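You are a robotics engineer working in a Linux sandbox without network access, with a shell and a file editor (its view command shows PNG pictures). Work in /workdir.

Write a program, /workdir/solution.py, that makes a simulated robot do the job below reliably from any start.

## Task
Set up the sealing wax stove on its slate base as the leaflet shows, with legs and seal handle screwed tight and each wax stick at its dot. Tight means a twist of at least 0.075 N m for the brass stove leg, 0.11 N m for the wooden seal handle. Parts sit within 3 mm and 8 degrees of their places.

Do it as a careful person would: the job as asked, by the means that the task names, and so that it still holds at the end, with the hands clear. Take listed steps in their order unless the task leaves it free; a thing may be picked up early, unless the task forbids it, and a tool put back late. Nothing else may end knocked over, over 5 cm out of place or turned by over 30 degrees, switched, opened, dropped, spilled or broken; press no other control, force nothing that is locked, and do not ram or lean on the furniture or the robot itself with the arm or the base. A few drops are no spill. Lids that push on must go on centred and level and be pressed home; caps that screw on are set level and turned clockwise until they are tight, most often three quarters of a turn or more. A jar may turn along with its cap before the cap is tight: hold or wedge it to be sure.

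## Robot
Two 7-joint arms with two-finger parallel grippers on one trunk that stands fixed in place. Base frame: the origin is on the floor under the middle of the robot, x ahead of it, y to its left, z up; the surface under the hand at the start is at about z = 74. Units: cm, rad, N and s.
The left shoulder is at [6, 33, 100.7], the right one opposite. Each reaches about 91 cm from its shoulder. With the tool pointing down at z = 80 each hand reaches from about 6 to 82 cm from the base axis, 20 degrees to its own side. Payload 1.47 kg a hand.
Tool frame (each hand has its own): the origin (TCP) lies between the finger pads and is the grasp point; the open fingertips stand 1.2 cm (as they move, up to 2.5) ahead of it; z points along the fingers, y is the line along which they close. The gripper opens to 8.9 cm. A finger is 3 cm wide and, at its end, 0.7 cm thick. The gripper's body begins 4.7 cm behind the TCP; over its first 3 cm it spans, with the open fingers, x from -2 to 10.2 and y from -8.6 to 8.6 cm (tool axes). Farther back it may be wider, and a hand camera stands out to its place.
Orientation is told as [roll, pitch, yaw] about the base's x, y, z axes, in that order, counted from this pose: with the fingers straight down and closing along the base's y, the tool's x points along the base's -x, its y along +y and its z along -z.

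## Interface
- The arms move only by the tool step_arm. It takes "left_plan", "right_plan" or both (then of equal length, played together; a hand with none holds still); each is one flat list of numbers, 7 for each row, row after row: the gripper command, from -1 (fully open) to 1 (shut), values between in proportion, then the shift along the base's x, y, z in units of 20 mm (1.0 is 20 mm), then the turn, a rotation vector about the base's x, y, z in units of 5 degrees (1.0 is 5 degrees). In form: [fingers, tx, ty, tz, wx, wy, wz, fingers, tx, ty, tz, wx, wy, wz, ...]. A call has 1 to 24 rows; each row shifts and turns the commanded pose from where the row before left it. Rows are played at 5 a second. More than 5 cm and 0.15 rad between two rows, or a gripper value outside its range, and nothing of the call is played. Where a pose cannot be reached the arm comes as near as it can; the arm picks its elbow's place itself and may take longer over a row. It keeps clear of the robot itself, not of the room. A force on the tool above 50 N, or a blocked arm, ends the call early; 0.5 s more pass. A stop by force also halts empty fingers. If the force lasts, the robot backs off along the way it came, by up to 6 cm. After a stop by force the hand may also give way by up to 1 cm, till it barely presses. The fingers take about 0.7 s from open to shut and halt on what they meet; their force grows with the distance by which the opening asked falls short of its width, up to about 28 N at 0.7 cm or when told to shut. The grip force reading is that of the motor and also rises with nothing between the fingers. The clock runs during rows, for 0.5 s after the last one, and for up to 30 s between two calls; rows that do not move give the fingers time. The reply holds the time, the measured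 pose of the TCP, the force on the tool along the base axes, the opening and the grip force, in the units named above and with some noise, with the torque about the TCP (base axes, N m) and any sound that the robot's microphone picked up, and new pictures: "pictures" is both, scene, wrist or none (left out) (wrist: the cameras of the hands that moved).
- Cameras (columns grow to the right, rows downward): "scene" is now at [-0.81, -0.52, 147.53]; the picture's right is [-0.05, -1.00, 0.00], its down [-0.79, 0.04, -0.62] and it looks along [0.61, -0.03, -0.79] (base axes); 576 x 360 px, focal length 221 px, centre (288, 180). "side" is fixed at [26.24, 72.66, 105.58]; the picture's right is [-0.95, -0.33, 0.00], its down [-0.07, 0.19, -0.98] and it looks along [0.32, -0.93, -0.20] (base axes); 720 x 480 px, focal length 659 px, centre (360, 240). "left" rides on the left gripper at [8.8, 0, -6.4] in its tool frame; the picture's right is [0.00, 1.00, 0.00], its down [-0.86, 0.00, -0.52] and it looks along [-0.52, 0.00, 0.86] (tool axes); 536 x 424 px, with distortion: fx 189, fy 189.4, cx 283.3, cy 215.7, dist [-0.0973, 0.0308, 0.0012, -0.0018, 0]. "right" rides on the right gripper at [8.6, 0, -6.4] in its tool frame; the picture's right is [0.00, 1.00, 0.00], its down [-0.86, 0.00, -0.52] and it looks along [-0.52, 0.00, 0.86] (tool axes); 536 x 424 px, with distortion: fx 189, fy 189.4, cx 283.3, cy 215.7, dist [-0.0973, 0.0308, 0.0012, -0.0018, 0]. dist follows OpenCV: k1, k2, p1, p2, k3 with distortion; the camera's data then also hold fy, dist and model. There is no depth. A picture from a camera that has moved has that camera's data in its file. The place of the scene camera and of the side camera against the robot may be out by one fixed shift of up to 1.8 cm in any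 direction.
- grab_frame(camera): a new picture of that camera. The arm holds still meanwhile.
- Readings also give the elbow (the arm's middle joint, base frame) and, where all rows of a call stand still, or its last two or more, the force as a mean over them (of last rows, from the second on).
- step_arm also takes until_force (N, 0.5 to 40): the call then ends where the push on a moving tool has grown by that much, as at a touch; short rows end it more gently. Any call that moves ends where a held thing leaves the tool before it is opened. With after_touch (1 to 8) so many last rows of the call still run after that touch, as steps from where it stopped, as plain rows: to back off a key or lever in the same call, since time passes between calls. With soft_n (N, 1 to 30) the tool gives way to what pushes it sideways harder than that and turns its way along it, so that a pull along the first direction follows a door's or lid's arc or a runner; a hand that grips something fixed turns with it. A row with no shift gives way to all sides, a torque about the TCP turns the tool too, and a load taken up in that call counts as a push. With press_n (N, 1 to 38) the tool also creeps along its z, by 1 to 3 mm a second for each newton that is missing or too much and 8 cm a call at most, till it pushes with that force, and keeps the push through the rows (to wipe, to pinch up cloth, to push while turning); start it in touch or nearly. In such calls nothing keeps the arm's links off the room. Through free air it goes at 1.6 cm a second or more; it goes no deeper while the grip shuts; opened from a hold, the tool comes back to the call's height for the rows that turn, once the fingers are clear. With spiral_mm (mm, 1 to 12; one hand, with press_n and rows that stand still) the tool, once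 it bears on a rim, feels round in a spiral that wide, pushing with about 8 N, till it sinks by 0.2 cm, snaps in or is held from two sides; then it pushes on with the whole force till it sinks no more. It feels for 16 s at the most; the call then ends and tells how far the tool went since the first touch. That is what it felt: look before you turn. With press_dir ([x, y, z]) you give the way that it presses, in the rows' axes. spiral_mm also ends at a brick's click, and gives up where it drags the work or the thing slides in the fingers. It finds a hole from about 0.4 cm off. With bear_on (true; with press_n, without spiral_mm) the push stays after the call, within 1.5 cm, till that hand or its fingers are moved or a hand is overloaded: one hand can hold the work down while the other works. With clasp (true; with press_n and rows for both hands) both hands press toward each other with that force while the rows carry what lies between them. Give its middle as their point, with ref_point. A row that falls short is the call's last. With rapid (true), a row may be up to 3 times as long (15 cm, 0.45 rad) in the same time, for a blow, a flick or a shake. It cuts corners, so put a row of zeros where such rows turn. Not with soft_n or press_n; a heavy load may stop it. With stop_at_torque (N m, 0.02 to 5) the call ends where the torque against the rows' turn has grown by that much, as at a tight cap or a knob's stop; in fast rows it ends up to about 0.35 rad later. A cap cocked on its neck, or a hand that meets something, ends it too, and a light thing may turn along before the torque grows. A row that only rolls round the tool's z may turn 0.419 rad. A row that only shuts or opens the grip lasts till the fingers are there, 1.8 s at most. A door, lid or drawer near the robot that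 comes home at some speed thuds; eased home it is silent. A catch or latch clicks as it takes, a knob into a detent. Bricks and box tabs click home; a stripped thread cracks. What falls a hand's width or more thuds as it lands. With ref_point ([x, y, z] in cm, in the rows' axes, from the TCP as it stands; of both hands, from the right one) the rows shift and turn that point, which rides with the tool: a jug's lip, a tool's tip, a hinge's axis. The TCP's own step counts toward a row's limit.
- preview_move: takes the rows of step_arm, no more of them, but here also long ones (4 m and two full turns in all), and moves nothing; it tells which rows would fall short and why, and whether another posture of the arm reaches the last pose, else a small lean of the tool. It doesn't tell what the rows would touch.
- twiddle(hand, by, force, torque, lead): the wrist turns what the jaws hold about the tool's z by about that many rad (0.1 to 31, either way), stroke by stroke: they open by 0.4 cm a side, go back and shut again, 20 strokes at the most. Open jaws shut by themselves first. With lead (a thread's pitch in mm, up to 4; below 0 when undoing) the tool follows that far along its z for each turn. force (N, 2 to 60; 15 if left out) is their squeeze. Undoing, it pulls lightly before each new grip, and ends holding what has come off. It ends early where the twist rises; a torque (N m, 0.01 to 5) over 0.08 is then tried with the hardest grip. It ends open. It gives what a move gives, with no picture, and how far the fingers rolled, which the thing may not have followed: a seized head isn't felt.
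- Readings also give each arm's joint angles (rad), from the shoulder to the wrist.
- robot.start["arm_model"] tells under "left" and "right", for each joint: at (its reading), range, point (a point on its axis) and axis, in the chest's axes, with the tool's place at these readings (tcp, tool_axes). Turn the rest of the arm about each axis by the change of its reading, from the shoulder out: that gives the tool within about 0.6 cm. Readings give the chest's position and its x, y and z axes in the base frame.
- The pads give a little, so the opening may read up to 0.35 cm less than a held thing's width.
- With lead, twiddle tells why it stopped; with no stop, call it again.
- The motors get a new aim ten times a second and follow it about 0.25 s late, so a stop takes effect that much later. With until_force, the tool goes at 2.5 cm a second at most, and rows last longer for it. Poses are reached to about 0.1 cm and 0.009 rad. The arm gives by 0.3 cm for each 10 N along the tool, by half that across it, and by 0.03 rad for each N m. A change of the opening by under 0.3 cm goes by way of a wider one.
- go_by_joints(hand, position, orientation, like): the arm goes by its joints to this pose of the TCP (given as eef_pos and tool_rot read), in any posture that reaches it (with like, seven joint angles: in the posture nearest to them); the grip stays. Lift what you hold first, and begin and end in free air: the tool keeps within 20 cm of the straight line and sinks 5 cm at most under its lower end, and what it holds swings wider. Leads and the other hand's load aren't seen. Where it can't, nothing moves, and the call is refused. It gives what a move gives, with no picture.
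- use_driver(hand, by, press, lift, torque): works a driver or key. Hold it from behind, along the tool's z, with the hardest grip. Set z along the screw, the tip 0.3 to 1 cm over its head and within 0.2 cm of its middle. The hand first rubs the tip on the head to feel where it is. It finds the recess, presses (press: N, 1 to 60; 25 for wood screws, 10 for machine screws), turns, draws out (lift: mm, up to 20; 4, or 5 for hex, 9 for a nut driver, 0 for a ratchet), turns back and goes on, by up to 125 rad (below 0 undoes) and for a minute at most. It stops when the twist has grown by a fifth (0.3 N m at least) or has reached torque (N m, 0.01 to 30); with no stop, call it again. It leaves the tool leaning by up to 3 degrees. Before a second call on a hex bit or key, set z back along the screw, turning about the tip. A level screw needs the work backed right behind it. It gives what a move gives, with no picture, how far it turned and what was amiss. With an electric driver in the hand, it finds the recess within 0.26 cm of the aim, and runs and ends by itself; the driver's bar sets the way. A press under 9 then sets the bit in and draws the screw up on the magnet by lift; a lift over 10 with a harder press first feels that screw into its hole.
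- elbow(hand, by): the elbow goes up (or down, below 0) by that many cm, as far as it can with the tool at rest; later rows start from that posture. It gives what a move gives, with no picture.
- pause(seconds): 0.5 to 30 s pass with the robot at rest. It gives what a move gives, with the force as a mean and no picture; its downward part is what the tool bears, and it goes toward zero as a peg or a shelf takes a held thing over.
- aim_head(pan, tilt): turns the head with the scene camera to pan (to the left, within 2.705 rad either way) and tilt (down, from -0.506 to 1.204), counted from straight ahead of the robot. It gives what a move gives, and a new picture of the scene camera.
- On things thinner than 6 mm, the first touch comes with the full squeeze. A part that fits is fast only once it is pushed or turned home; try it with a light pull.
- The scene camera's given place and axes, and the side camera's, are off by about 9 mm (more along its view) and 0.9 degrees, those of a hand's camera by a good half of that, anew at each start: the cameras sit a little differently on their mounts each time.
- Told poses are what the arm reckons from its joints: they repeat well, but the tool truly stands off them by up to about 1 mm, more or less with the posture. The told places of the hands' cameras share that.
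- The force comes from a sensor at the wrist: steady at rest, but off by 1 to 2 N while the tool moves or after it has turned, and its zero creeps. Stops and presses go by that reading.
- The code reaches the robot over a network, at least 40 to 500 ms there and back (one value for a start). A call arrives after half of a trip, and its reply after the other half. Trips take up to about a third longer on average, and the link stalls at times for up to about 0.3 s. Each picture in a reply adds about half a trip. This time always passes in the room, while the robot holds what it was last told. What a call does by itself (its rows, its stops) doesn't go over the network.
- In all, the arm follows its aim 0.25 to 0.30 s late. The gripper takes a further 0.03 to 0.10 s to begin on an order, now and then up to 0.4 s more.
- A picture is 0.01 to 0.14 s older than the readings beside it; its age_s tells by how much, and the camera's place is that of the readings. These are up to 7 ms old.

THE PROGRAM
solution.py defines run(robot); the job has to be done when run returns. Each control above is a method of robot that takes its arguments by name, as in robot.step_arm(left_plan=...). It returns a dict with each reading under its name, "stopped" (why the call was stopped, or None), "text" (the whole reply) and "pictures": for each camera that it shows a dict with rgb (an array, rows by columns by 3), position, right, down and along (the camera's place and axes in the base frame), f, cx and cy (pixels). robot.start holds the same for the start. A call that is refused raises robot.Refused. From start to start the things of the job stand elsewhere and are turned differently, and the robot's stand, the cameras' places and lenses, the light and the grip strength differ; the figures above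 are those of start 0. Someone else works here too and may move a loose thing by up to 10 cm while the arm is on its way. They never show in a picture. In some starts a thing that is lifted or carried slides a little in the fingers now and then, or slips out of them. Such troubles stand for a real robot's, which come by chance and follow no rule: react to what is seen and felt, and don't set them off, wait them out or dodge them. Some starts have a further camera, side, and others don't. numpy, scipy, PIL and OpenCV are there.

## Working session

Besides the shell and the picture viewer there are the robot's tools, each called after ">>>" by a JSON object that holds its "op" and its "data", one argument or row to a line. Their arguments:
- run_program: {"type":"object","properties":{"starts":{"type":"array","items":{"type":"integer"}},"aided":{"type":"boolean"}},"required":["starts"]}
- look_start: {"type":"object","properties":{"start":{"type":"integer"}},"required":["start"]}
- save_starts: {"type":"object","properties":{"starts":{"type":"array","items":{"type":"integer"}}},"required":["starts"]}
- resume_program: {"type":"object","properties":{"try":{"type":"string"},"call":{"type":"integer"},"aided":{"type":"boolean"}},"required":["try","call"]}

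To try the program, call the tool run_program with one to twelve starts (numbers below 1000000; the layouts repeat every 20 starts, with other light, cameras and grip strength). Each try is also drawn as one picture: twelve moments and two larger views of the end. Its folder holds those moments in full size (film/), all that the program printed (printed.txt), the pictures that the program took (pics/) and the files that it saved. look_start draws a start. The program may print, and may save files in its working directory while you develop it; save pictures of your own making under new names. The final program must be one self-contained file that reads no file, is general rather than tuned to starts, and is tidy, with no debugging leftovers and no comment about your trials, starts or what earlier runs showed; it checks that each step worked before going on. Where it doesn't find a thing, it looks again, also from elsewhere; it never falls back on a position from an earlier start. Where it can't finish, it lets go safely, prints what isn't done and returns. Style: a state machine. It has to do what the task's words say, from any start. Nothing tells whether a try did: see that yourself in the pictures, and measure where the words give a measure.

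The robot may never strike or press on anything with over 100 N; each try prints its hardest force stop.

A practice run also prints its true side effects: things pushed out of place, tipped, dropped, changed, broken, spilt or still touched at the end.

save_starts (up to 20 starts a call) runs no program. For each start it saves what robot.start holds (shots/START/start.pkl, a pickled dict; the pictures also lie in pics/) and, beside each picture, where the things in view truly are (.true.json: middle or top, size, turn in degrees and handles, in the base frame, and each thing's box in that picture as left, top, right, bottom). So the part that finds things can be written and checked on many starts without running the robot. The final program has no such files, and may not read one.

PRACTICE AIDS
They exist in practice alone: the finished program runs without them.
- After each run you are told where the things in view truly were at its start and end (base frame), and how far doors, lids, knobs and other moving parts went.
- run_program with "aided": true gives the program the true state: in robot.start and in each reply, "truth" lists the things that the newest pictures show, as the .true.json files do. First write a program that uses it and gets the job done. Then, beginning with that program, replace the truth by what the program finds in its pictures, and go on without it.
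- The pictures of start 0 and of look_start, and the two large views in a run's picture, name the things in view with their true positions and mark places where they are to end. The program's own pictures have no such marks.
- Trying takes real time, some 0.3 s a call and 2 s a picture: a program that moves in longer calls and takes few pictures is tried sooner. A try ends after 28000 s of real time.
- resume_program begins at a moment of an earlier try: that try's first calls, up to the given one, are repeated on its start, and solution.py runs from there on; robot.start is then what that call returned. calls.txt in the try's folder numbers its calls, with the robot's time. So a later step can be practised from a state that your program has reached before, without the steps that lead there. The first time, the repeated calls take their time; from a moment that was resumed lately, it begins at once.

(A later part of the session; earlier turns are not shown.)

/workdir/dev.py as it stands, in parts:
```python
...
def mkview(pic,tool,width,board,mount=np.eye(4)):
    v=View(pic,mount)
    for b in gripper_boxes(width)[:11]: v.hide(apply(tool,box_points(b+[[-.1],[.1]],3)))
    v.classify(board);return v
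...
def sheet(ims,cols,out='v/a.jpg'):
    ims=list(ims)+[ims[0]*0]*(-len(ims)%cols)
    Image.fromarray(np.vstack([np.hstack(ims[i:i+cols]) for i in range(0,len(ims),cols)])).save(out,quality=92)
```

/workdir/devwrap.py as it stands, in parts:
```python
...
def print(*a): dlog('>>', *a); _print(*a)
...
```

```bash
cd /workdir && cat src/50_arm.py src/60_scene.py src/70_planner.py
```

```text
# ---------------------------------------------------------------- the arms

class Chain:
    """An arm's kinematics."""

    def __init__(self, start, hand):
        model, axes = start["arm_model"][hand], np.array(start["chest axes"])
        chest = np.array(start["chest position"])
        self.at, self.limits = np.array(model["at"]), np.array(model["range"])
        self.points = np.array(model["point"]) @ axes + chest
        self.axes = np.array(model["axis"]) @ axes
        self.tool = frame(np.array(model["tcp"]) @ axes + chest,
                          Rotation.from_matrix((np.array(model["tool_axes"]) @ axes).T).as_rotvec())
        self.shoulder, self.sense = self.points[0], np.sign(self.axes[6] @ self.tool[:3, 2])
        self.span = norm(self.points[3] - self.points[1]) + norm(self.points[5] - self.points[3])
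        crank = apply(inv(self.tool), self.points[5])
        self.crank, self.drop = norm(crank[:2]), -crank[2]

    def forward(self, joints):
        pose, points, axes = np.eye(4), [], []
        for point, axis, angle in zip(self.points, self.axes, joints - self.at):
            points.append(apply(pose, point))
            axes.append(pose[:3, :3] @ axis)
            step = frame(turn=axis * angle)
            step[:3, 3] = point - apply(step, point)
            pose = pose @ step
        return pose @ self.tool, np.array(points), np.array(axes)

    def bearing(self, point):
        return np.arctan2(point[1] - self.shoulder[1], point[0] - self.shoulder[0])

    def shoulder_from(self, poses):
        return np.einsum("...i,...ij->j...", self.shoulder - poses[..., :3, 3], poses[..., :3, :3])

    def slack(self, poses):
        """How far the arm is from being stretched straight at these tool poses."""
        x, y, z = self.shoulder_from(poses)
        return self.span - np.hypot(np.hypot(x, y) - self.crank, z + self.drop)

    def twist(self, poses):
        """About how far the last joint is turned round the tool's z, with the elbow up."""
        x, y, _ = self.shoulder_from(poses)
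        return np.arctan2(y, -x)

    def posture(self, pose):
        """Joint angles that reach the pose with the elbow up, or None."""
        joints = np.array([self.bearing(apply(pose, (0, 0, -self.drop))) * self.axes[0, 2], 0.1, 0, 2, 0, 1,
                           self.twist(pose) * self.sense])
        free = [0, 1, 3, 4, 5, 6]
        for _ in range(30):
            now, points, axes = self.forward(joints)
            error = np.r_[(pose[:3, 3] - now[:3, 3]) / 30, turn_between(now, pose)]
            if norm(error) < 1e-3:
                inside = (joints > self.limits[:, 0] + 0.1) & (joints < self.limits[:, 1] - 0.1)
                return joints if inside.all() and abs(joints[4]) < 2 else None
            slope = np.c_[np.cross(axes, now[:3, 3] - points) / 30, axes].T[:, free]
            step = np.linalg.solve(slope.T @ slope + 1e-4 * np.eye(6), slope.T @ error)
            joints[free] += step * min(1, 0.5 / abs(step).max())
        return None


class Arm:
    """One arm: its readings, its camera and its moves."""

    def __init__(self, robot, hand):
        self.robot, self.hand, self.reply = robot, hand, robot.start
        self.side = 1 if hand == "left" else -1
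        self.chain = Chain(robot.start, hand)
        self.mount, self.offset = np.eye(4), np.zeros(3)
        self.grip = -1.0

    def read(self, name):
        return np.array(self.reply[f"{self.hand}_{name}"], float)

    @property
    def pose(self):
        turn = Rotation.from_euler("xyz", self.read("tool_rot")).as_rotvec()
        return frame(self.read("eef_pos") + self.offset, turn) @ TOOL_DOWN

    @property
    def width(self):
        return float(self.read("gripper_width"))

    def call(self, control, **arguments):
        try:
            self.reply = getattr(self.robot, control)(**arguments)
        except self.robot.Refused as refusal:
            raise Setback(f"{control} was refused: {refusal}") from refusal
        return self.reply["stopped"] or ""

    def play(self, rows, **options):
        for first in range(0, len(rows), 24):
            plan = [float(value) for row in rows[first:first + 24] for value in (self.grip, *row)]
            stopped = self.call("step_arm", **{f"{self.hand}_plan": plan}, **options)
            if stopped:
                return stopped
        return ""

    def follow(self, poses, **options):
        return self.play([np.r_[(b[:3, 3] - a[:3, 3]) / 2, turn_between(a, b) / (5 * DEG)]
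                          for a, b in zip([self.pose] + poses, poses)], **options)

    def go(self, poses):
        """Goes through the poses in free air."""
        stopped = self.follow(poses)
        if stopped:
            raise Setback(stopped)
        if norm(self.pose[:3, 3] - poses[-1][:3, 3]) > 1.5 or norm(turn_between(self.pose, poses[-1])) > 0.1:
            raise Setback(f"the {self.hand} hand fell short")

    def move(self, pose, stride=3.0):
        self.go(line(self.pose, pose, stride))

    def settle(self, pose):
        """Goes to a pose as exactly as the joints allow."""
        self.move(pose, 1.5)
        for _ in range(3):
            error = pose[:3, 3] - self.pose[:3, 3]
            if norm(error[:2]) < 0.05:
                break
            self.move(nudged(self.pose, 0.7 * error, 0.5 * turn_between(self.pose, pose)))

    def feel(self, way, stride=0.15, force=3):
        """Shifts the tool slowly till it meets something; tells whether it did."""
        stopped = self.follow(line(self.pose, nudged(self.pose, way), stride), until_force=force)
        if stopped and "as was asked" not in stopped:
            raise Setback(stopped)
        return bool(stopped)

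    def spiral(self, millimetres):
        self.play([np.zeros(6)] * 2, press_n=6, spiral_mm=millimetres)

    def spread(self, width):
        """Sets the opening for the moves to come."""
        self.grip = float(np.clip(1 - 2 * width / FULL_WIDTH, -1, 1))

    def fingers(self, width):
        self.spread(width)
        return self.play([np.zeros(6)] * 2)

    def swing_to(self, pose, joints):
        """Goes to a pose by the joints; tells whether the robot agreed to."""
        angles = Rotation.from_matrix((pose @ TOOL_DOWN)[:3, :3]).as_euler("xyz")
        try:
            stopped = self.call("go_by_joints", hand=self.hand, position=(pose[:3, 3] - self.offset).tolist(),
                                orientation=angles.tolist(), like=joints.tolist())
        except Setback:
            return False
        if stopped:
            raise Setback(stopped)
        return True

    def twiddle(self, by, **options):
        """Turns what is between the fingers; tells how far, and whether the twist rose to the torque."""
        self.call("twiddle", hand=self.hand, by=by, force=20, **options)
        self.spread(self.width)
        return abs(self.reply["fingers rolled"]), "rose to the torque" in self.reply["text"]

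    def pointing(self, point, height, twist, lean=0.0, back=0.0):
        """A tool pose over a point, leaning toward the shoulder as far as reaching it needs."""
        for angle in np.arange(lean, 50 * DEG, 5 * DEG):
            pose = (frame(point) @ yaw(self.chain.bearing(point)) @ pitch(-angle) @ shift(z=height / np.cos(angle))
                    @ yaw(PI - twist) @ TOOL_DOWN @ shift(back))
            if self.chain.slack(pose) > 2:
                break
        return pose


def line(a, b, stride, spin=0.0):
    """Poses from a to b; the turn about the tool's z goes the way round that is nearest to spin."""
    lean = swing(a[:3, 2], b[:3, 2])
    twist = spin + wrap(turn_between(nudged(a, turn=lean), b) @ b[:3, 2] - spin)
    way = b[:3, 3] - a[:3, 3]
    count = int(max(norm(way) / stride, np.hypot(twist, norm(lean)) / 0.14)) + 1
    return [nudged(a, way * t, lean * t) @ yaw(twist * t) for t in np.arange(1, count + 1) / count]


# ---------------------------------------------------------------- what is known of the table

TABLE_HEIGHT = 74  # roughly; the calibration measures it
GOOD_FIT = 0.55


def rim(shape, size):
    return shape.cloud[(abs(shape.cloud[:, :2]) > size[:2] / 2 - 0.01).any(1)]


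class Scene:
    RIMS = rim(BOARD, BOARD_SIZE), rim(SLATE, SLATE_SIZE)

    def __init__(self, board):
        self.board, self.slate = board, board @ SLATE_ON_BOARD
        self.marks = slate_marks([])
        self.parts = []

    def ground(self, points):
        """The height of the table, the board or the slate under each point."""
        height = np.full(np.shape(points)[:-1], self.board[2, 3] - BOARD_SIZE[2])
        for pose, size in ((self.board, BOARD_SIZE), (self.slate, SLATE_SIZE)):
            height[(abs(apply(inv(pose), points)[..., :2]) < size[:2] / 2).all(-1)] = pose[2, 3]
        return height

    def things(self, but=None):
        """Points on all that stands on the board, the slate and the table."""
        return np.concatenate([apply(self.board, BOARD_FITTINGS.cloud), apply(self.slate, SLATE_FITTINGS.cloud)]
                              + [apply(part.pose, part.kind.shape.cloud) for part in self.parts
                                 if part is not but and not part.lost])

    def obstacles(self, but=None):
        return np.concatenate([self.things(but), apply(self.board, LEAFLET.cloud),
                               apply(self.board, self.RIMS[0]), apply(self.slate, self.RIMS[1])])

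    def safe_height(self, but=None):
        return self.things(but)[:, 2].max() + 1.5

    def screen(self, views, target, but=None, more=np.zeros((0, 3))):
        cloud = np.concatenate([self.things(but), apply(self.slate, SLATE.cloud), more])
        for view in views:
            view.screen(cloud, target)

    def free_spots(self, part):
        """Places on the board with room round them, the best first."""
        spots = apply(self.board, grid([-8, -6], np.arange(-20, 21, 2.0), [0]).reshape(-1, 3))
        room = cKDTree(self.things(part)[:, :2]).query(spots[:, :2])[0]
        chosen = []
        for spot in spots[np.argsort(0.05 * norm(spots - part.middle, axis=1) - np.minimum(room, 8))]:
            if all(norm(spot - other) > 7 for other in chosen):
                chosen.append(spot)
        return chosen[:3]

    def track_slate(self, views):
        for view in views:
            view.screen(self.things(), self.slate[:3, 3])
        pose, share = fit_slate(self.slate, views, self.marks)
        if share > GOOD_FIT:
            self.slate = pose

    def rested(self, kind, pose):
        """The pose as it would be with the part lying flat, and with it leaning over an edge."""
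        shape, middle = kind.shape, apply(pose, kind.shape.middle)
        ups = np.array([(rest @ turn)[2, :3] for rest in kind.rests for turn in kind.turns]) @ pose[:3, :3].T
        flat = nudged(pose, turn=swing(ups[ups[:, 2].argmax()], UP), about=middle)
        points = apply(flat, shape.cloud)
        drops = np.unique(self.ground(points)) - points[:, 2].min()
        leaning = []
        for axis, angle in itertools.product(self.board[:3, :2].T, np.arange(-42, 43, 1.5) * DEG):
            leant = nudged(flat, turn=axis * angle, about=middle)
            points = apply(leant, shape.cloud)
            leaning.append(((self.ground(points) - points[:, 2]).max(), abs(angle), leant))
        lift, angle, leant = min(leaning, key=lambda entry: entry[0])
        poses = [nudged(flat, UP * drops[abs(drops).argmin()])] + [nudged(leant, UP * lift)] * bool(angle > 2 * DEG)
        return [each for each in poses if abs(apply(each, shape.middle)[2] - middle[2]) < 0.6]

    def refine(self, part, pose, views):
        """The best fit near a pose, and its score; one that rests on the ground is preferred."""
        shape = part.kind.shape
        self.screen(views, pose[:3, 3], part)
        pose = fit(shape, pose, views)
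        fits = [(quality(shape, pose, views) - 0.06, pose)]
        for rested in self.rested(part.kind, pose):
            rested = fit(shape, rested, views, ties=(0, 0, 60, 3000, 3000, 0), reaches=(4, 3, 2, 2))
            fits.append((quality(shape, rested, views), rested))
        return max(fits, key=lambda entry: entry[0])

    def taken(self, part, pose):
        """Whether another thing is known to be there."""
        others = [apply(self.slate, SLATE_FITTINGS.cloud[SLATE_FITTINGS.cloud[:, 2] > 1.1])]
        others += [apply(each.pose, each.kind.shape.cloud) for each in self.parts if each is not part and not each.lost]
        gaps = cKDTree(np.concatenate(others)).query(apply(pose, part.kind.shape.cloud), distance_upper_bound=1)[0]
        return np.mean(gaps < 0.4) > 0.3

    def search(self, part, views, centre, radius):
        """Looks for a part round a point; tells whether it was found."""
        spots = grid(np.arange(-22, 30, 0.25), np.arange(-55, 55, 0.25), [0])[:, :, 0]
        ground = apply(self.board, spots)
        ground[..., 2] = self.ground(ground)
        under_leaflet = (spots[..., 0] > LEAFLET.cloud[:, 0].min()) & (abs(spots[..., 1]) < LEAFLET.cloud[:, 1].max())
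        allowed = ~under_leaflet & (norm((ground - centre)[..., :2], axis=-1) < radius)
        rough = (entry for entry in candidates(part.kind, views, ground, allowed) if not self.taken(part, entry[1]))
        found = []
        for colour, pose in itertools.islice(rough, 8):
            score, pose = self.refine(part, pose, views)
            if score > GOOD_FIT and colour > 0.2 and not self.taken(part, pose):
                found.append((score + 0.3 * colour, pose))
        if found:
            part.pose, part.lost = max(found, key=lambda entry: entry[0])[1], False
        return bool(found)

    def track(self, part, views):
        """Checks that every view shows the part where it was, and refines its pose."""
        score, pose = self.refine(part, part.pose, views)
        outlines = [Silhouette(part.kind.shape, pose, view).outline() for view in views]
        doubted = any(len(outline.points) > 40 and edge_share([outline]) < 0.4 for outline in outlines)
        if score < GOOD_FIT + 0.1 or doubted or self.taken(part, pose):
            return False
        part.pose, part.lost = pose, False
        return True

    def seated(self, part, views):
        """Whether the views show the part in its place, or on its thread and ready to be screwed down."""
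        kind, seat = part.kind, self.slate @ part.seat
        rise = kind.proud if kind.torque and not part.done else 0
        self.screen(views, seat[:3, 3], part)
        level = fit(kind.shape, nudged(seat, UP * rise / 2), views, ties=(5, 5, 5, 3000, 3000, 30), reaches=(4, 3, 2, 2))
        free = fit(kind.shape, level, views)
        score, miss = quality(kind.shape, level, views), level[:3, 3] - seat[:3, 3]
        askew = tilt(free) > 6 * DEG and quality(kind.shape, free, views) > score + 0.06
        if score < GOOD_FIT or askew or norm(miss[:2]) > 0.28 or not -0.25 < miss[2] < rise + 0.2:
            return False
        part.pose, part.lost = level, False
        return True


# ---------------------------------------------------------------- choosing a grasp

Plan = namedtuple("Plan", "cost arm grasp opening goal")  # the grasp is the tool's pose in the part's frame
LEANS = np.r_[np.arange(-180, 180, 15), -22, -8, 8, 22] * DEG
SIDESTEPS = (0, -0.5, 0.5, -0.75, 0.75, -1.0, 1.0, -1.2, 1.2)
LETTING_GO = 0.7


def grasps(kind):
    """All grasps of a part with their costs: deep, central and square ones are cheap."""
    options = np.array(list(itertools.product(LEANS, SIDESTEPS, kind.depths)))
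    offsets = np.array([pitch(lean) @ shift(side, 0, depth - fingertip(kind.width)) for lean, side, depth in options])
    lean, side, depth = abs(options.T)
    costs = 0.5 * side ** 2 + 1.5 * (1 - depth / depth.max()) + 0.5 * lean + (kind.torque > 0) * (lean + side > 0)
    pinches = np.array(kind.pinches)
    off_centre = 0.4 * norm(pinches[:, :2, 3], axis=1)
    return (pinches[:, None] @ offsets).reshape(-1, 4, 4), (off_centre[:, None] + costs).ravel()


def strain(arm, tools):
    """The cost of tool poses for an arm; infinite where it could not rise from them."""
    raised = tools.copy()
    raised[..., 2, 3] += 6
    slack, twist = arm.chain.slack(raised), abs(arm.chain.twist(tools))
    slant = np.arccos(np.clip(-tools[..., 2, 2], -1, 1))
    costs = 0.2 * np.maximum(0, 3 - slack) + np.maximum(0, twist - 2.4) + 1.5 * slant ** 2
    return np.where((slack > 0.8) & (twist < 2.85) & (slant < 78 * DEG), costs, np.inf)


class Room:
    """Judges the room that the hand has near a place while its fingers go from one opening to another."""

    def __init__(self, scene, part, place, opening):
        cloud = scene.obstacles(part)
        self.scene, self.cloud = scene, cloud[norm(cloud - place, axis=1) < 26]
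        self.boxes = np.concatenate([gripper_boxes(part.kind.width)[:2], gripper_boxes(opening)])
        self.corners = box_corners(self.boxes)
        self.margins = np.where(self.corners[:, 2] > 0, 0.09, 0.6)

    def cost(self, tool):
        corners = apply(tool, self.corners)
        if (corners[:, 2] - self.scene.ground(corners) < self.margins).any():
            return np.inf
        gap = clearance(tool, self.boxes[:6], self.cloud)
        if gap > 0.08:
            gap = min(gap, clearance(tool, self.boxes[6:], self.cloud))
        return 5 * max(0, 0.6 - gap) if gap > 0.08 else np.inf


def plan_move(scene, part, arms, goals):
    """The cheapest way to take a part from where it lies to one of the goal poses, or None.

    arms maps each arm to the cost of using it.
    """
    kind, goals = part.kind, np.array(goals)
    holds, hold_costs = grasps(kind)
    openings = [(kind.width + extra, cost) for extra, cost in ((1.4, 0), (0.6, 0.6))]
    pick_rooms = [Room(scene, part, part.middle, opening) for opening, _ in openings]
    goal_room = Room(scene, part, goals[0, :3, 3], kind.width + LETTING_GO)
    nearly_shut = gripper_boxes(kind.width + 0.3)
    best = Plan(np.inf, None, None, None, None)
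    for arm, arm_cost in arms.items():
        picks = part.pose @ holds
        twists = arm.chain.twist(picks)
        costs = arm_cost + hold_costs + strain(arm, picks) + 0.04 * abs(twists - arm.chain.twist(arm.pose))
        usable = np.flatnonzero(np.isfinite(costs))
        puts = goals @ holds[usable, None]
        totals = costs[usable, None] + strain(arm, puts) + 0.12 * abs(arm.chain.twist(puts) - twists[usable, None])
        for row in np.argsort(totals.min(1)):
            grasp, pick = holds[usable[row]], picks[usable[row]]
            if totals[row].min() >= best.cost:
                break
            if clearance(grasp, nearly_shut, kind.shape.cloud) < 0.1:
                continue
            cramp, opening = min((room.cost(pick) + cost, width) for room, (width, cost) in zip(pick_rooms, openings))
            if totals[row].min() + cramp >= best.cost or arm.chain.posture(pick) is None:
                continue
            for column in np.argsort(totals[row]):
                if totals[row, column] + cramp >= best.cost:
                    break
                cost = totals[row, column] + cramp + goal_room.cost(puts[row, column])
                if cost < best.cost and arm.chain.posture(puts[row, column]) is not None:
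                    best = Plan(cost, arm, grasp, opening, goals[column])
    return best if best.arm else None


def standing_on(spot, shape, attitude):
    """The pose in which a shape, turned as given, touches the ground with its middle over a spot."""
    turned = frame(-attitude[:3, 3]) @ attitude
    return frame(spot - np.r_[apply(turned, shape.middle)[:2], apply(turned, shape.corners)[:, 2].min()]) @ turned


def plan_aside(scene, part, arms):
    """A move to a free spot from which the part is easier to take: upright if possible, else on the way there."""
    stages = [spun(24)]
    if tilt(part.pose) > 110 * DEG:
        for angle in (125 * DEG, 90 * DEG):
            tipped = [nudged(part.pose, turn=turn[:3, 0] * angle) for turn in spun(24)]
            stages.append([pose for pose in tipped if tilt(pose) < 100 * DEG])
    stages.append(sorted(spun(24, part.pose), key=lambda pose: pose[0, 2])[:9])
    for attitudes, spot in itertools.product(filter(len, stages), scene.free_spots(part)):
        plan = plan_move(scene, part, arms, [standing_on(spot, part.kind.shape, each) for each in attitudes])
        if plan:
            return plan
    return None
```

```bash
cd /workdir && cat src/80_job.py; cat dev.py d5.py
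```

```text
# ---------------------------------------------------------------- getting about and looking

class Worker:
    """Both arms at the table; one of them works while the other waits at its side."""

    def __init__(self, robot):
        self.robot = robot
        self.arms = [Arm(robot, "right"), Arm(robot, "left")]
        self.arm = None
        self.scene = None
        self.held, self.grasp = None, None

    def other(self):
        return next(arm for arm in self.arms if arm is not self.arm)

    def use(self, arm):
        if self.arm not in (None, arm):
            self.park(self.arm)
        self.arm = arm

    def arms_for(self, point):
        """The arms that may work at a point, each with the cost of choosing it."""
        across = point[1] - self.scene.board[1, 3]
        return {arm: 0.4 * (arm is not self.arm) + 0.08 * max(0, -arm.side * across)
                for arm in self.arms if arm.side * across > -15}

    def park(self, arm):
        self.travel(arm, shift(30, self.scene.board[1, 3] + arm.side * 39, self.scene.board[2, 3] + 26)
                    @ yaw(PI) @ TOOL_DOWN)

    def raised(self, arm, pose):
        """The pose lifted till the hand and its load clear all on the table, and drawn in to stay in reach."""
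        points = box_corners(gripper_boxes(2))
        if self.held and arm is self.arm:
            points = np.concatenate([points, apply(inv(self.grasp), self.held.kind.shape.corners)])
        pose = nudged(pose, UP * max(0, self.scene.safe_height(self.held) - apply(pose, points)[:, 2].min()))
        inward = -yaw(arm.chain.bearing(pose[:3, 3]))[:3, 0]
        return nudged(pose, 1.1 * inward * max(0, 1 - arm.chain.slack(pose)))

    def travel(self, arm, goal):
        """Takes a hand up, across and down to a pose."""
        start, end = self.raised(arm, arm.pose), self.raised(arm, goal)
        joints = arm.chain.posture(end)
        if joints is None:
            raise Setback(f"the {arm.hand} arm cannot reach {goal[:3, 3].round()}")
        if norm(start[:3, 3] - arm.pose[:3, 3]) > 0.5:
            arm.move(start)
        cloud, boxes = self.scene.obstacles(self.held), gripper_boxes(arm.width)
        cloud = cloud[cloud[:, 2] > self.scene.slate[2, 3] + 3]
        swung = [arm.chain.forward(each)[0] for each in np.linspace(arm.read("joint angles"), joints, 20)[1:-1]]
        loaded = self.held and arm is self.arm
        if loaded or min(clearance(pose, boxes, cloud) for pose in swung) < 0.9 or not arm.swing_to(end, joints):
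            spin = ((joints[6] - arm.read("joint angles")[6]) * arm.chain.sense
                    - arm.chain.bearing(end[:3, 3]) + arm.chain.bearing(start[:3, 3]))
            straight = [self.raised(arm, pose) for pose in line(start, end, 2.5, spin)]
            bulge = np.sin(np.linspace(0, PI, len(straight) + 1)[1:])
            ways = [[nudged(pose, np.array([-1, 0, 0.4]) * bow * part) for pose, part in zip(straight, bulge)]
                    for bow in (0, 4, 8, 12)]
            way = max(ways, key=lambda poses: min([0.9] + [clearance(pose, boxes, cloud) for pose in poses[:-1]]))
            arm.go([pose for a, b in zip([arm.pose] + way, way) for pose in line(a, b, 4)])
        if norm(goal[:3, 3] - end[:3, 3]) > 0.1:
            arm.move(goal, 2.5)

    def look(self, arm):
        view = View(self.robot.grab_frame(camera=arm.hand)["pictures"][arm.hand], arm.mount, arm.offset)
        boxes = gripper_boxes(arm.width)[:11]
        if self.held and arm is self.arm:
            boxes[:6, 0, 0] = 0.5  # a held part covers the far halves of the fingers
        for box in boxes:
            view.hide(apply(arm.pose, box_points(box, 3)))
        view.classify(self.scene.board)
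        return view

    def look_from(self, arm, poses):
        self.use(arm)
        views = []
        for pose in poses:
            self.travel(arm, self.raised(arm, pose))
            if arm.width < FULL_WIDTH - 1:
                arm.fingers(FULL_WIDTH)
            views.append(self.look(arm))
        return views

    def overview(self, arm, round_number):
        """Views from high over an arm's half of the board; each round takes them from somewhere else."""
        x, spread, twist = [(-1, 0, 0), (-6, 6, 0.7), (3, -3, -0.7)][round_number % 3]
        return self.look_from(arm, [arm.pointing(apply(self.scene.board, (x, arm.side * (y + spread), 0)), 24, twist)
                                    for y in (27, 8)])

    def close_views(self, part, point):
        """Two views of a point from sides where nothing stands in the way; they differ from try to try."""
        arms = self.arms_for(point)
        arm, cloud = min(arms, key=arms.get), self.scene.obstacles(part)
        tree, twists = cKDTree(cloud), np.linspace(-2.5, 2.5, 11)
        height = max(self.scene.safe_height() + 2.6 - point[2], 9)
        poses, costs = [], []
        for twist in twists:
            for extra in (0, 4, 8):
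                pose = self.raised(arm, arm.pointing(point, height + extra, twist, back=0.6 * height - 5))
                cramped = clearance(pose, gripper_boxes(FULL_WIDTH), cloud) < 1.2 or arm.chain.posture(pose) is None
                if not cramped:
                    break
            sight = np.linspace(point, apply(pose, LENS), 20)[2:]
            poses.append(pose)
            costs.append(100 * cramped + 0.1 * extra + 0.3 * np.sum(tree.query(sight)[0] < 1.2))
        wanted = wrap(arm.chain.twist(arm.pose) + 2.0 * (part.tries % 3 == 2))
        pairs = [pair for pair in itertools.permutations(range(len(twists)), 2) if 3 <= abs(pair[0] - pair[1]) <= 4]
        pair = min(pairs, key=lambda p: costs[p[0]] + costs[p[1]] + 0.15 * abs(twists[p[0]] - wanted)
                   + 0.05 * abs(twists[p[1]]) - 0.1 * abs(p[0] - p[1]))
        if max(costs[index] for index in pair) >= 100:
            raise Setback(f"there is no room to look at the {part.kind.name}")
        return self.look_from(arm, [poses[index] for index in pair])

    def side_view(self, point):
        """A view by the other hand of what the working hand holds, or None where it has no room."""
        helper, holder = self.other(), self.arm.pose
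        hand = apply(holder, np.concatenate([box_points(box, 9) for box in gripper_boxes(self.arm.width)]))
        things = self.scene.obstacles(self.held)
        tree, choices = cKDTree(things), []
        for side, distance in itertools.product(np.arange(60, 181, 15) * DEG, (27, 31)):
            toward = yaw(helper.side * side + PI)
            eye = point - distance * (toward @ pitch(24 * DEG))[:3, 0]
            pose = frame(eye) @ toward @ pitch(-35 * DEG) @ TOOL_DOWN @ frame(-LENS)
            if (helper.chain.slack(pose) > 2 and helper.chain.posture(pose) is not None
                    and clearance(pose, gripper_boxes(FULL_WIDTH), np.concatenate([hand, things])) > 2.9):
                hidden = np.sum(tree.query(np.linspace(point, eye, 30)[3:])[0] < 1)
                choices.append((abs(abs(toward[:3, 0] @ holder[:3, 1]) - 0.75) + 0.02 * distance + 0.1 * hidden
                                + 0.3 * abs(side - PI / 2), pose))
        if not choices:
            return None
        pose = min(choices, key=lambda choice: choice[0])[1]
        outside = nudged(pose, (0, helper.side * 8, 3))
        self.travel(helper, outside)
        helper.spread(FULL_WIDTH)
        helper.follow(line(helper.pose, pose, 3))
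        view = self.look(helper)
        helper.move(outside)
        self.park(helper)
        self.scene.screen([view], point, self.held, hand)
        return view


# ---------------------------------------------------------------- the state machine

MOST_TRIES = 14


class Job(Worker):
    """Each state is a method that returns the next state, or None at the end."""

    def __init__(self, robot):
        super().__init__(robot)
        self.part = self.plan = self.views = None
        self.aside = False
        self.surveys = self.reviews = self.misses = self.setbacks = 0

    def find_table(self):
        for arm in self.arms:
            arm.move(nudged(arm.pose, UP * max(0, TABLE_HEIGHT + 27 - arm.pose[2, 3])))
            pose = shift(30, arm.side * 42, TABLE_HEIGHT + 29) @ yaw(PI) @ TOOL_DOWN
            arm.swing_to(pose, arm.chain.posture(pose))
        for pan, tip in ((0, 0.95), (-0.3, 0.85), (0.3, 1.05)):
            score, board = find_board(View(self.robot.aim_head(pan=pan, tilt=tip)["pictures"]["scene"]),
                                      TABLE_HEIGHT + BOARD_SIZE[2])
            if score > 0.5:
                self.scene = Scene(board)
                return self.calibrate_cameras
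        raise Setback("the board is not to be seen")

    def calibrate_cameras(self):
        scene, self.views = self.scene, []
        for arm in self.arms:
            arm.mount, arm.offset = np.eye(4), np.zeros(3)
            views = self.overview(arm, self.setbacks)
            _, rough = find_board(views[-1], scene.board[2, 3])
            views += self.look_from(arm, [arm.pointing((rough @ SLATE_ON_BOARD)[:3, 3], 14, twist, lean * DEG)
                                          for twist, lean in ((-1.9, 0), (0, 25), (1.9, 0))])
            arm.mount, board, slate = calibrate(views, rough, rough @ SLATE_ON_BOARD, slate_marks([]))
            colours = max(itertools.permutations(STICK_KINDS), key=lambda order: quality(slate_marks(order), slate, views))
            scene.marks = slate_marks(colours)
            if fit_slate(slate, views, scene.marks)[1] < 0.7:
                raise Setback(f"the {arm.hand} camera does not show the slate clearly")
            if arm is self.arms[0]:
                scene.board, scene.slate, scene.parts = board, slate, leaflet_steps(colours)
            arm.offset = scene.slate[:3, 3] - slate[:3, 3]
            for view in views[:2]:
                view.pose = nudged(view.pose, arm.offset)
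                self.views.append(view)
        return self.find_parts

    def survey(self):
        self.surveys += 1
        self.views = [view for arm in (self.arm, self.other()) for view in self.overview(arm, self.surveys)]
        return self.find_parts

    def find_parts(self):
        scene = self.scene
        loose = [part for part in scene.parts if not part.done]
        for part in loose:
            part.lost = part.lost or not scene.track(part, self.views)
        for part in sorted(loose, key=lambda each: (each.kind.stuff == "brass", each.kind is SEAL_KIND)):
            if part.lost:
                scene.search(part, self.views, scene.board[:3, 3], np.inf)
        return self.next_step

    def next_step(self):
        self.part = next((part for part in self.scene.parts if not part.done), None)
        return self.locate if self.part else self.review

    def locate(self):
        """Looks closely where the part was last; it may be there, in its seat, or gone."""
        scene, part = self.scene, self.part
        part.tries += 1
        if part.tries > MOST_TRIES:
            return self.finish
        if part.pose is None:
            return self.survey
        point = part.middle
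        self.views = self.close_views(part, point)
        if norm(point - apply(scene.slate @ part.seat, part.kind.shape.middle)) < 4:
            scene.track_slate(self.views)
            if scene.seated(part, self.views):
                part.done = not part.kind.torque
                return self.next_step if part.done else self.regrip
        for each in sorted(scene.parts, key=lambda other: other is part):
            if each is part or not (each.done or each.lost) and self.in_sight(each, point):
                if not scene.track(each, self.views) and not scene.search(each, self.views, each.middle, 13):
                    each.lost = each is part
        if part.lost:
            print(f"The {part.kind.name} is not where it was; looking over the table.")
            return self.survey
        return self.pick if norm((part.middle - point)[:2]) < 4 else self.locate

    def in_sight(self, part, point):
        pixels = [view.project(apply(part.pose, part.kind.shape.corners))[None] for view in self.views]
        return norm(part.middle - point) < 13 and all(sample(view.free, at).all() for view, at in zip(self.views, pixels))

    def pick(self):
        scene, part, kind = self.scene, self.part, self.part.kind
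        arms = self.arms_for(part.middle)
        plan = plan_move(scene, part, arms, [scene.slate @ part.seat @ shift(z=kind.proud) @ turn for turn in kind.turns])
        self.aside = plan is None or tilt(part.pose) > 50 * DEG and kind is not SPOON_KIND
        self.plan = plan = plan_aside(scene, part, arms) if self.aside else plan
        if plan is None:
            raise Setback(f"there is no room to take hold of the {kind.name}")
        arm = plan.arm
        self.use(arm)
        above = part.pose @ plan.grasp @ shift(z=-self.standoff(plan.grasp))
        self.travel(arm, self.raised(arm, above))
        arm.spread(plan.opening)
        arm.move(above, 2)
        if not scene.track(part, self.views + [self.look(arm)]):
            print(f"The {kind.name} has moved.")
            return self.locate
        target = part.pose @ plan.grasp
        arm.settle(target @ shift(z=-self.standoff(plan.grasp)))
        if arm.feel(target[:3, 3] - arm.pose[:3, 3], stride=0.35, force=4):
            if norm(arm.pose[:3, 3] - target[:3, 3]) > 0.45:
                raise Setback(f"the fingers met something on the way to the {kind.name}")
            arm.move(arm.pose @ shift(z=fingertip(plan.opening) - fingertip(kind.width) - 0.06))
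        arm.fingers(0)
        if abs(arm.width - kind.width) > 0.3:
            arm.fingers(plan.opening)
            raise Setback(f"the fingers missed the {kind.name}")
        error = apply(inv(target), arm.pose[:3, 3])
        self.held, self.grasp, self.misses = part, plan.grasp @ shift(error[0], 0, error[2]), 0
        arm.move(nudged(arm.pose, UP * 2), 0.6)
        return self.set_aside if self.aside else self.carry

    def standoff(self, grasp):
        """How far the hand has to draw back for its fingertips to clear the part."""
        points = apply(inv(grasp), self.part.kind.shape.cloud)
        return fingertip(2) + 0.8 - points[abs(points[:, 0]) < 2, 2].min()

    def seat_pose(self, height):
        """The tool's pose with the part this far over its seat, in the turn that was planned."""
        seats = [self.scene.slate @ self.part.seat @ turn for turn in self.part.kind.turns]
        return min(seats, key=lambda seat: norm(turn_between(seat, self.plan.goal))) @ shift(z=height) @ self.grasp

    def check_hold(self):
        if abs(self.arm.width - self.held.kind.width) > 0.4:
            raise Setback(f"the {self.held.kind.name} has slipped out of the fingers")

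    def measure_hold(self, thoroughly):
        """Finds how the part sits in the fingers; the other hand helps where it has slid."""
        self.check_hold()
        scene, part, shape, tool = self.scene, self.part, self.part.kind.shape, self.arm.pose
        part.pose = tool @ inv(self.grasp)
        views = [self.look(self.arm)]
        scene.track_slate(views)
        scene.screen(views, part.middle, part)
        seen = fit(shape, part.pose, views, (20, 20, 1000, 3000, 3000, 20), tool[:3, :3])
        slid = norm(apply(seen, shape.middle) - part.middle) > 0.15 or quality(shape, seen, views) < GOOD_FIT
        if slid or thoroughly:
            views += filter(None, [self.side_view(part.middle)])
            self.check_hold()
            pads = apply(tool, (0, 0, 2))
            guesses = [nudged(part.pose, -UP * drop, tool[:3, 1] * angle * DEG, pads)
                       for drop, angle in itertools.product((0, 0.5), (0, -12, 12))]
            fits = [fit(shape, guess, views, (3, 30, 3, 1000, 10, 20), tool[:3, :3]) for guess in guesses]
            seen = max(fits, key=lambda pose: quality(shape, pose, views) - 0.3 * norm(turn_between(pose, part.pose)))
        if quality(shape, seen, views) > GOOD_FIT - 0.1:
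            part.pose, self.grasp = seen, inv(seen) @ tool

    def carry(self):
        self.travel(self.arm, self.seat_pose(self.part.kind.entry + 1.5))
        return self.seat

    def seat(self):
        arm, kind = self.arm, self.part.kind
        self.measure_hold(thoroughly=self.misses > 0)
        arm.settle(self.seat_pose(kind.entry + 0.5))
        arm.feel(-UP * (kind.entry + 0.9))
        if not self.has_sunk():
            arm.spiral(3 + self.misses)
            if not self.has_sunk():
                self.misses += 1
                print(f"The {kind.name} did not go in.")
                arm.move(self.seat_pose(kind.entry + 1.5), 0.6)
                return self.seat if self.misses < 3 else self.put_down
        self.part.pose = arm.pose @ inv(self.grasp)
        in_line = norm(self.grasp[:2, 3]) < 0.12 and tilt(self.grasp) > PI - 1.5 * DEG
        if kind.torque and in_line:
            self.held = None
            return self.screw
        self.let_go()
        return self.locate

    def has_sunk(self):
        """Takes the push off the part, and tells whether it is down in its seat."""
        arm, kind = self.arm, self.part.kind
        self.check_hold()
        push = arm.read("ft_force")[2]
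        if push > 3:
            arm.move(nudged(arm.pose, UP * GIVE * push))
        return arm.pose[2, 3] < self.seat_pose(kind.proud + 0.45 * (kind.entry - kind.proud))[2, 3]

    def let_go(self):
        arm = self.arm
        self.held.pose, self.held = arm.pose @ inv(self.grasp), None
        arm.fingers(self.part.kind.width + LETTING_GO)
        arm.move(arm.pose @ shift(z=-self.standoff(self.grasp)), 1)

    def set_aside(self):
        """Stands the part on a free spot, to take hold of it anew."""
        self.travel(self.arm, nudged(self.plan.goal, UP * 2.5) @ self.grasp)
        self.measure_hold(thoroughly=True)
        self.arm.move(nudged(self.plan.goal, UP * 0.7) @ self.grasp, 1)
        self.arm.feel(-UP * 1.3)
        self.let_go()
        return self.locate

    def put_down(self):
        """Lays what the hand holds on a free spot, as it is."""
        arm, part = self.arm, self.held
        tools = [standing_on(spot, part.kind.shape, arm.pose @ inv(self.grasp)) @ self.grasp
                 for spot in self.scene.free_spots(part)]
        self.travel(arm, nudged(min(tools, key=lambda tool: arm.chain.slack(tool) < 2), UP * 1.5))
        arm.feel(-UP * 3)
        self.let_go()
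        return self.locate

    def regrip(self):
        """Brings open fingers down round a part that stands on its thread, in line with it."""
        scene, part, kind = self.scene, self.part, self.part.kind
        self.grasp = kind.pinches[0] @ shift(z=kind.depths[0] - fingertip(kind.width))
        grip = scene.slate @ part.seat @ shift(z=kind.proud) @ self.grasp
        arm = max(self.arms, key=lambda each: min(each.chain.slack(grip), 2) + 0.1 * (each is self.arm))
        self.grasp = self.grasp @ yaw(-arm.chain.twist(grip))
        height = kind.proud + self.standoff(self.grasp)
        self.use(arm)
        self.travel(arm, self.raised(arm, scene.slate @ part.seat @ shift(z=height) @ self.grasp))
        scene.track_slate([self.look(arm)])
        arm.spread(kind.width + 1.2)
        arm.settle(scene.slate @ part.seat @ shift(z=height) @ self.grasp)
        if arm.feel(-UP * (height - kind.proud), stride=0.35, force=4):
            raise Setback(f"the fingers met something on the way to the {kind.name}")
        return self.screw

    def screw(self):
        arm, part, kind = self.arm, self.part, self.part.kind
        turned, tight = arm.twiddle(28, torque=kind.torque, lead=kind.lead)
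        part.turned += turned
        arm.move(nudged(arm.pose, UP * self.standoff(self.grasp)), 1)
        if not tight:
            raise Setback(f"the {kind.name} has not come tight")
        part.pose, part.done = self.scene.slate @ part.seat, True
        return self.next_step

    def review(self):
        return self.finish

    def recover(self):
        """Gets the hand into a safe state after a setback, and takes up the work again."""
        if not self.scene or not self.scene.parts or len(self.views or []) < 2:
            return self.find_table
        if self.held and abs(self.arm.width - self.held.kind.width) < 0.4:
            return self.put_down
        if self.held:
            pose = self.arm.pose @ inv(self.grasp)
            below = apply(pose, self.held.kind.shape.middle)
            self.held.pose = standing_on(np.r_[below[:2], self.scene.ground(below[None])], self.held.kind.shape, pose)
            self.held = None
            self.arm.fingers(self.arm.width + LETTING_GO)
        return self.next_step

    def finish(self):
        """Lets go of what is still held, takes the hands away and reports."""
        steps = [self.put_down] if self.held else []
        if self.scene:
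            steps += [lambda arm=arm: self.park(arm) for arm in self.arms]
        for step in steps:
            try:
                step()
            except Setback as setback:
                print(f"While clearing the hands: {setback}.")
        undone = [part.kind.name for part in self.scene.parts if not part.done] if self.scene else []
        if undone or not self.scene or not self.scene.parts:
            print(f"Not done: {', '.join(undone) or 'the whole stove'}.")
        else:
            print("The stove is set up.")


def run(robot):
    job = Job(robot)
    state = job.find_table
    while state:
        try:
            state = state()
        except Setback as setback:
            print(f"Setback: {setback}.")
            job.setbacks += 1
            state = job.recover if job.setbacks < 30 else job.finish
import glob,pickle,time,sys
from PIL import Image
src=''.join(open(f).read() for f in sorted(glob.glob('/workdir/src/*.py')))
open('/tmp/all.py','w').write(src)
exec(compile(src,'/tmp/all.py','exec'))
np.set_printoptions(precision=2,suppress=True,linewidth=200)
def mkview(pic,tool,width,board,mount=np.eye(4)):
    v=View(pic,mount)
    for b in gripper_boxes(width)[:11]: v.hide(apply(tool,box_points(b+[[-.1],[.1]],3)))
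    v.classify(board);return v
def things(tr): return (tr['things'] if isinstance(tr,dict) else tr) or []
def draw(view,items,size=260,half=None):
    os_=[Silhouette(s,p,view).outline() for s,p in items]
    px=view.project(apply(items[0][1],items[0][0].corners));c=(px.max(0)+px.min(0))/2;h=half or (px.max(0)-px.min(0)).max()/2+7
    k=size/(2*h);M=np.array([[k,0,size/2-k*c[0]],[0,k,size/2-k*c[1]]])
    im=cv2.warpAffine(np.clip(view.rgb,0,255).astype(np.uint8),M,(size,size),flags=cv2.INTER_CUBIC)
    for o in os_:
        for q in (o.pixels@M[:,:2].T+M[:,2]): cv2.circle(im,(int(q[0]*16),int(q[1]*16)),10,(0,60,255),-1,cv2.LINE_AA,4)
    return im[::-1,::-1]
def sheet(ims,cols,out='v/a.jpg'):
    ims=list(ims)+[ims[0]*0]*(-len(ims)%cols)
    Image.fromarray(np.vstack([np.hstack(ims[i:i+cols]) for i in range(0,len(ims),cols)])).save(out,quality=92)
from dev import *
cal=pickle.load(open('cal007.pkl','rb'))
class Rb: pass
for s in (20,27,28,31,32,37):
    D=pickle.load(open(f'runs/007_start{s}/data.pkl','rb'));rb=Rb();rb.start=pickle.load(open(f'shots/{s-20}/start.pkl','rb'))
    j=Job(rb);j.scene=sc=Scene(cal[s,'right'][1]);sc.slate=cal[s,'right'][2];sc.parts=leaflet_steps(['red','green'])
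    j.views=[mkview(p,T,w,cal[s,c][1],cal[s,c][0]) for tag,c,T,w,p,tr in D if tag=='survey']
    print(s,[find_board(v,75.1)[1][:2,3] for v in j.views[1::2]],end=' ')
    t=time.time();j.find_parts();print(round(time.time()-t,1))
    for p in sc.parts:
        if p.lost: print('  LOST',p.kind.name);continue
        t=time.time();k=p.kind;arms=j.arms_for(p.middle)
        pl=plan_aside(sc,p,arms) if tilt(p.pose)>1 else plan_move(sc,p,arms,[sc.slate@p.seat@shift(z=k.proud)@tn for tn in k.turns])
        if not pl or pl.cost>1.2 or s==20: print('  ',k.name,p.middle.round(),f'q{quality(k.shape,p.pose,j.views):.2f} t{tilt(p.pose)/DEG:.0f}',pl and f'{pl.arm.hand} {pl.cost:.2f} {pl.grasp[:3,3]} lean {180-tilt(pl.grasp)/DEG:.0f} slant {180-tilt(p.pose@pl.grasp)/DEG:.0f} {pl.opening:.1f}',f'{time.time()-t:.1f}s')
        p.pose=sc.slate@p.seat
```

```bash
cd /workdir && nproc && cat > d6.py <<'EOF'
from dev import *
cal=pickle.load(open('cal007.pkl','rb'))
ims=[]
for s in (20,37):
    D=pickle.load(open(f'runs/007_start{s}/data.pkl','rb'))
    vs=[mkview(p,T,w,cal[s,c][1],cal[s,c][0]) for tag,c,T,w,p,tr in D if tag=='survey']
    print([v.eye for v in vs],cal[s,'right'][1][:3,3])
    ims+=[np.clip(v.rgb,0,255).astype(np.uint8)[::-1,::-1] for v in vs]
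sheet(ims,4)
EOF
python3 d6.py
```

```text
2
[array([ 64.98, -40.17, 106.29]), array([ 64.71, -17.84, 106.29]), array([ 64.24,  11.88, 106.55]), array([ 63.05,  -9.4 , 106.54])] [ 57.33 -12.03  75.2 ]
[array([ 50.16, -27.58, 105.7 ]), array([ 48.52,  -4.77, 105.73]), array([ 50.27,  22.9 , 105.23]), array([ 48.68,   0.3 , 105.16])] [42.11 -2.12 75.08]
```

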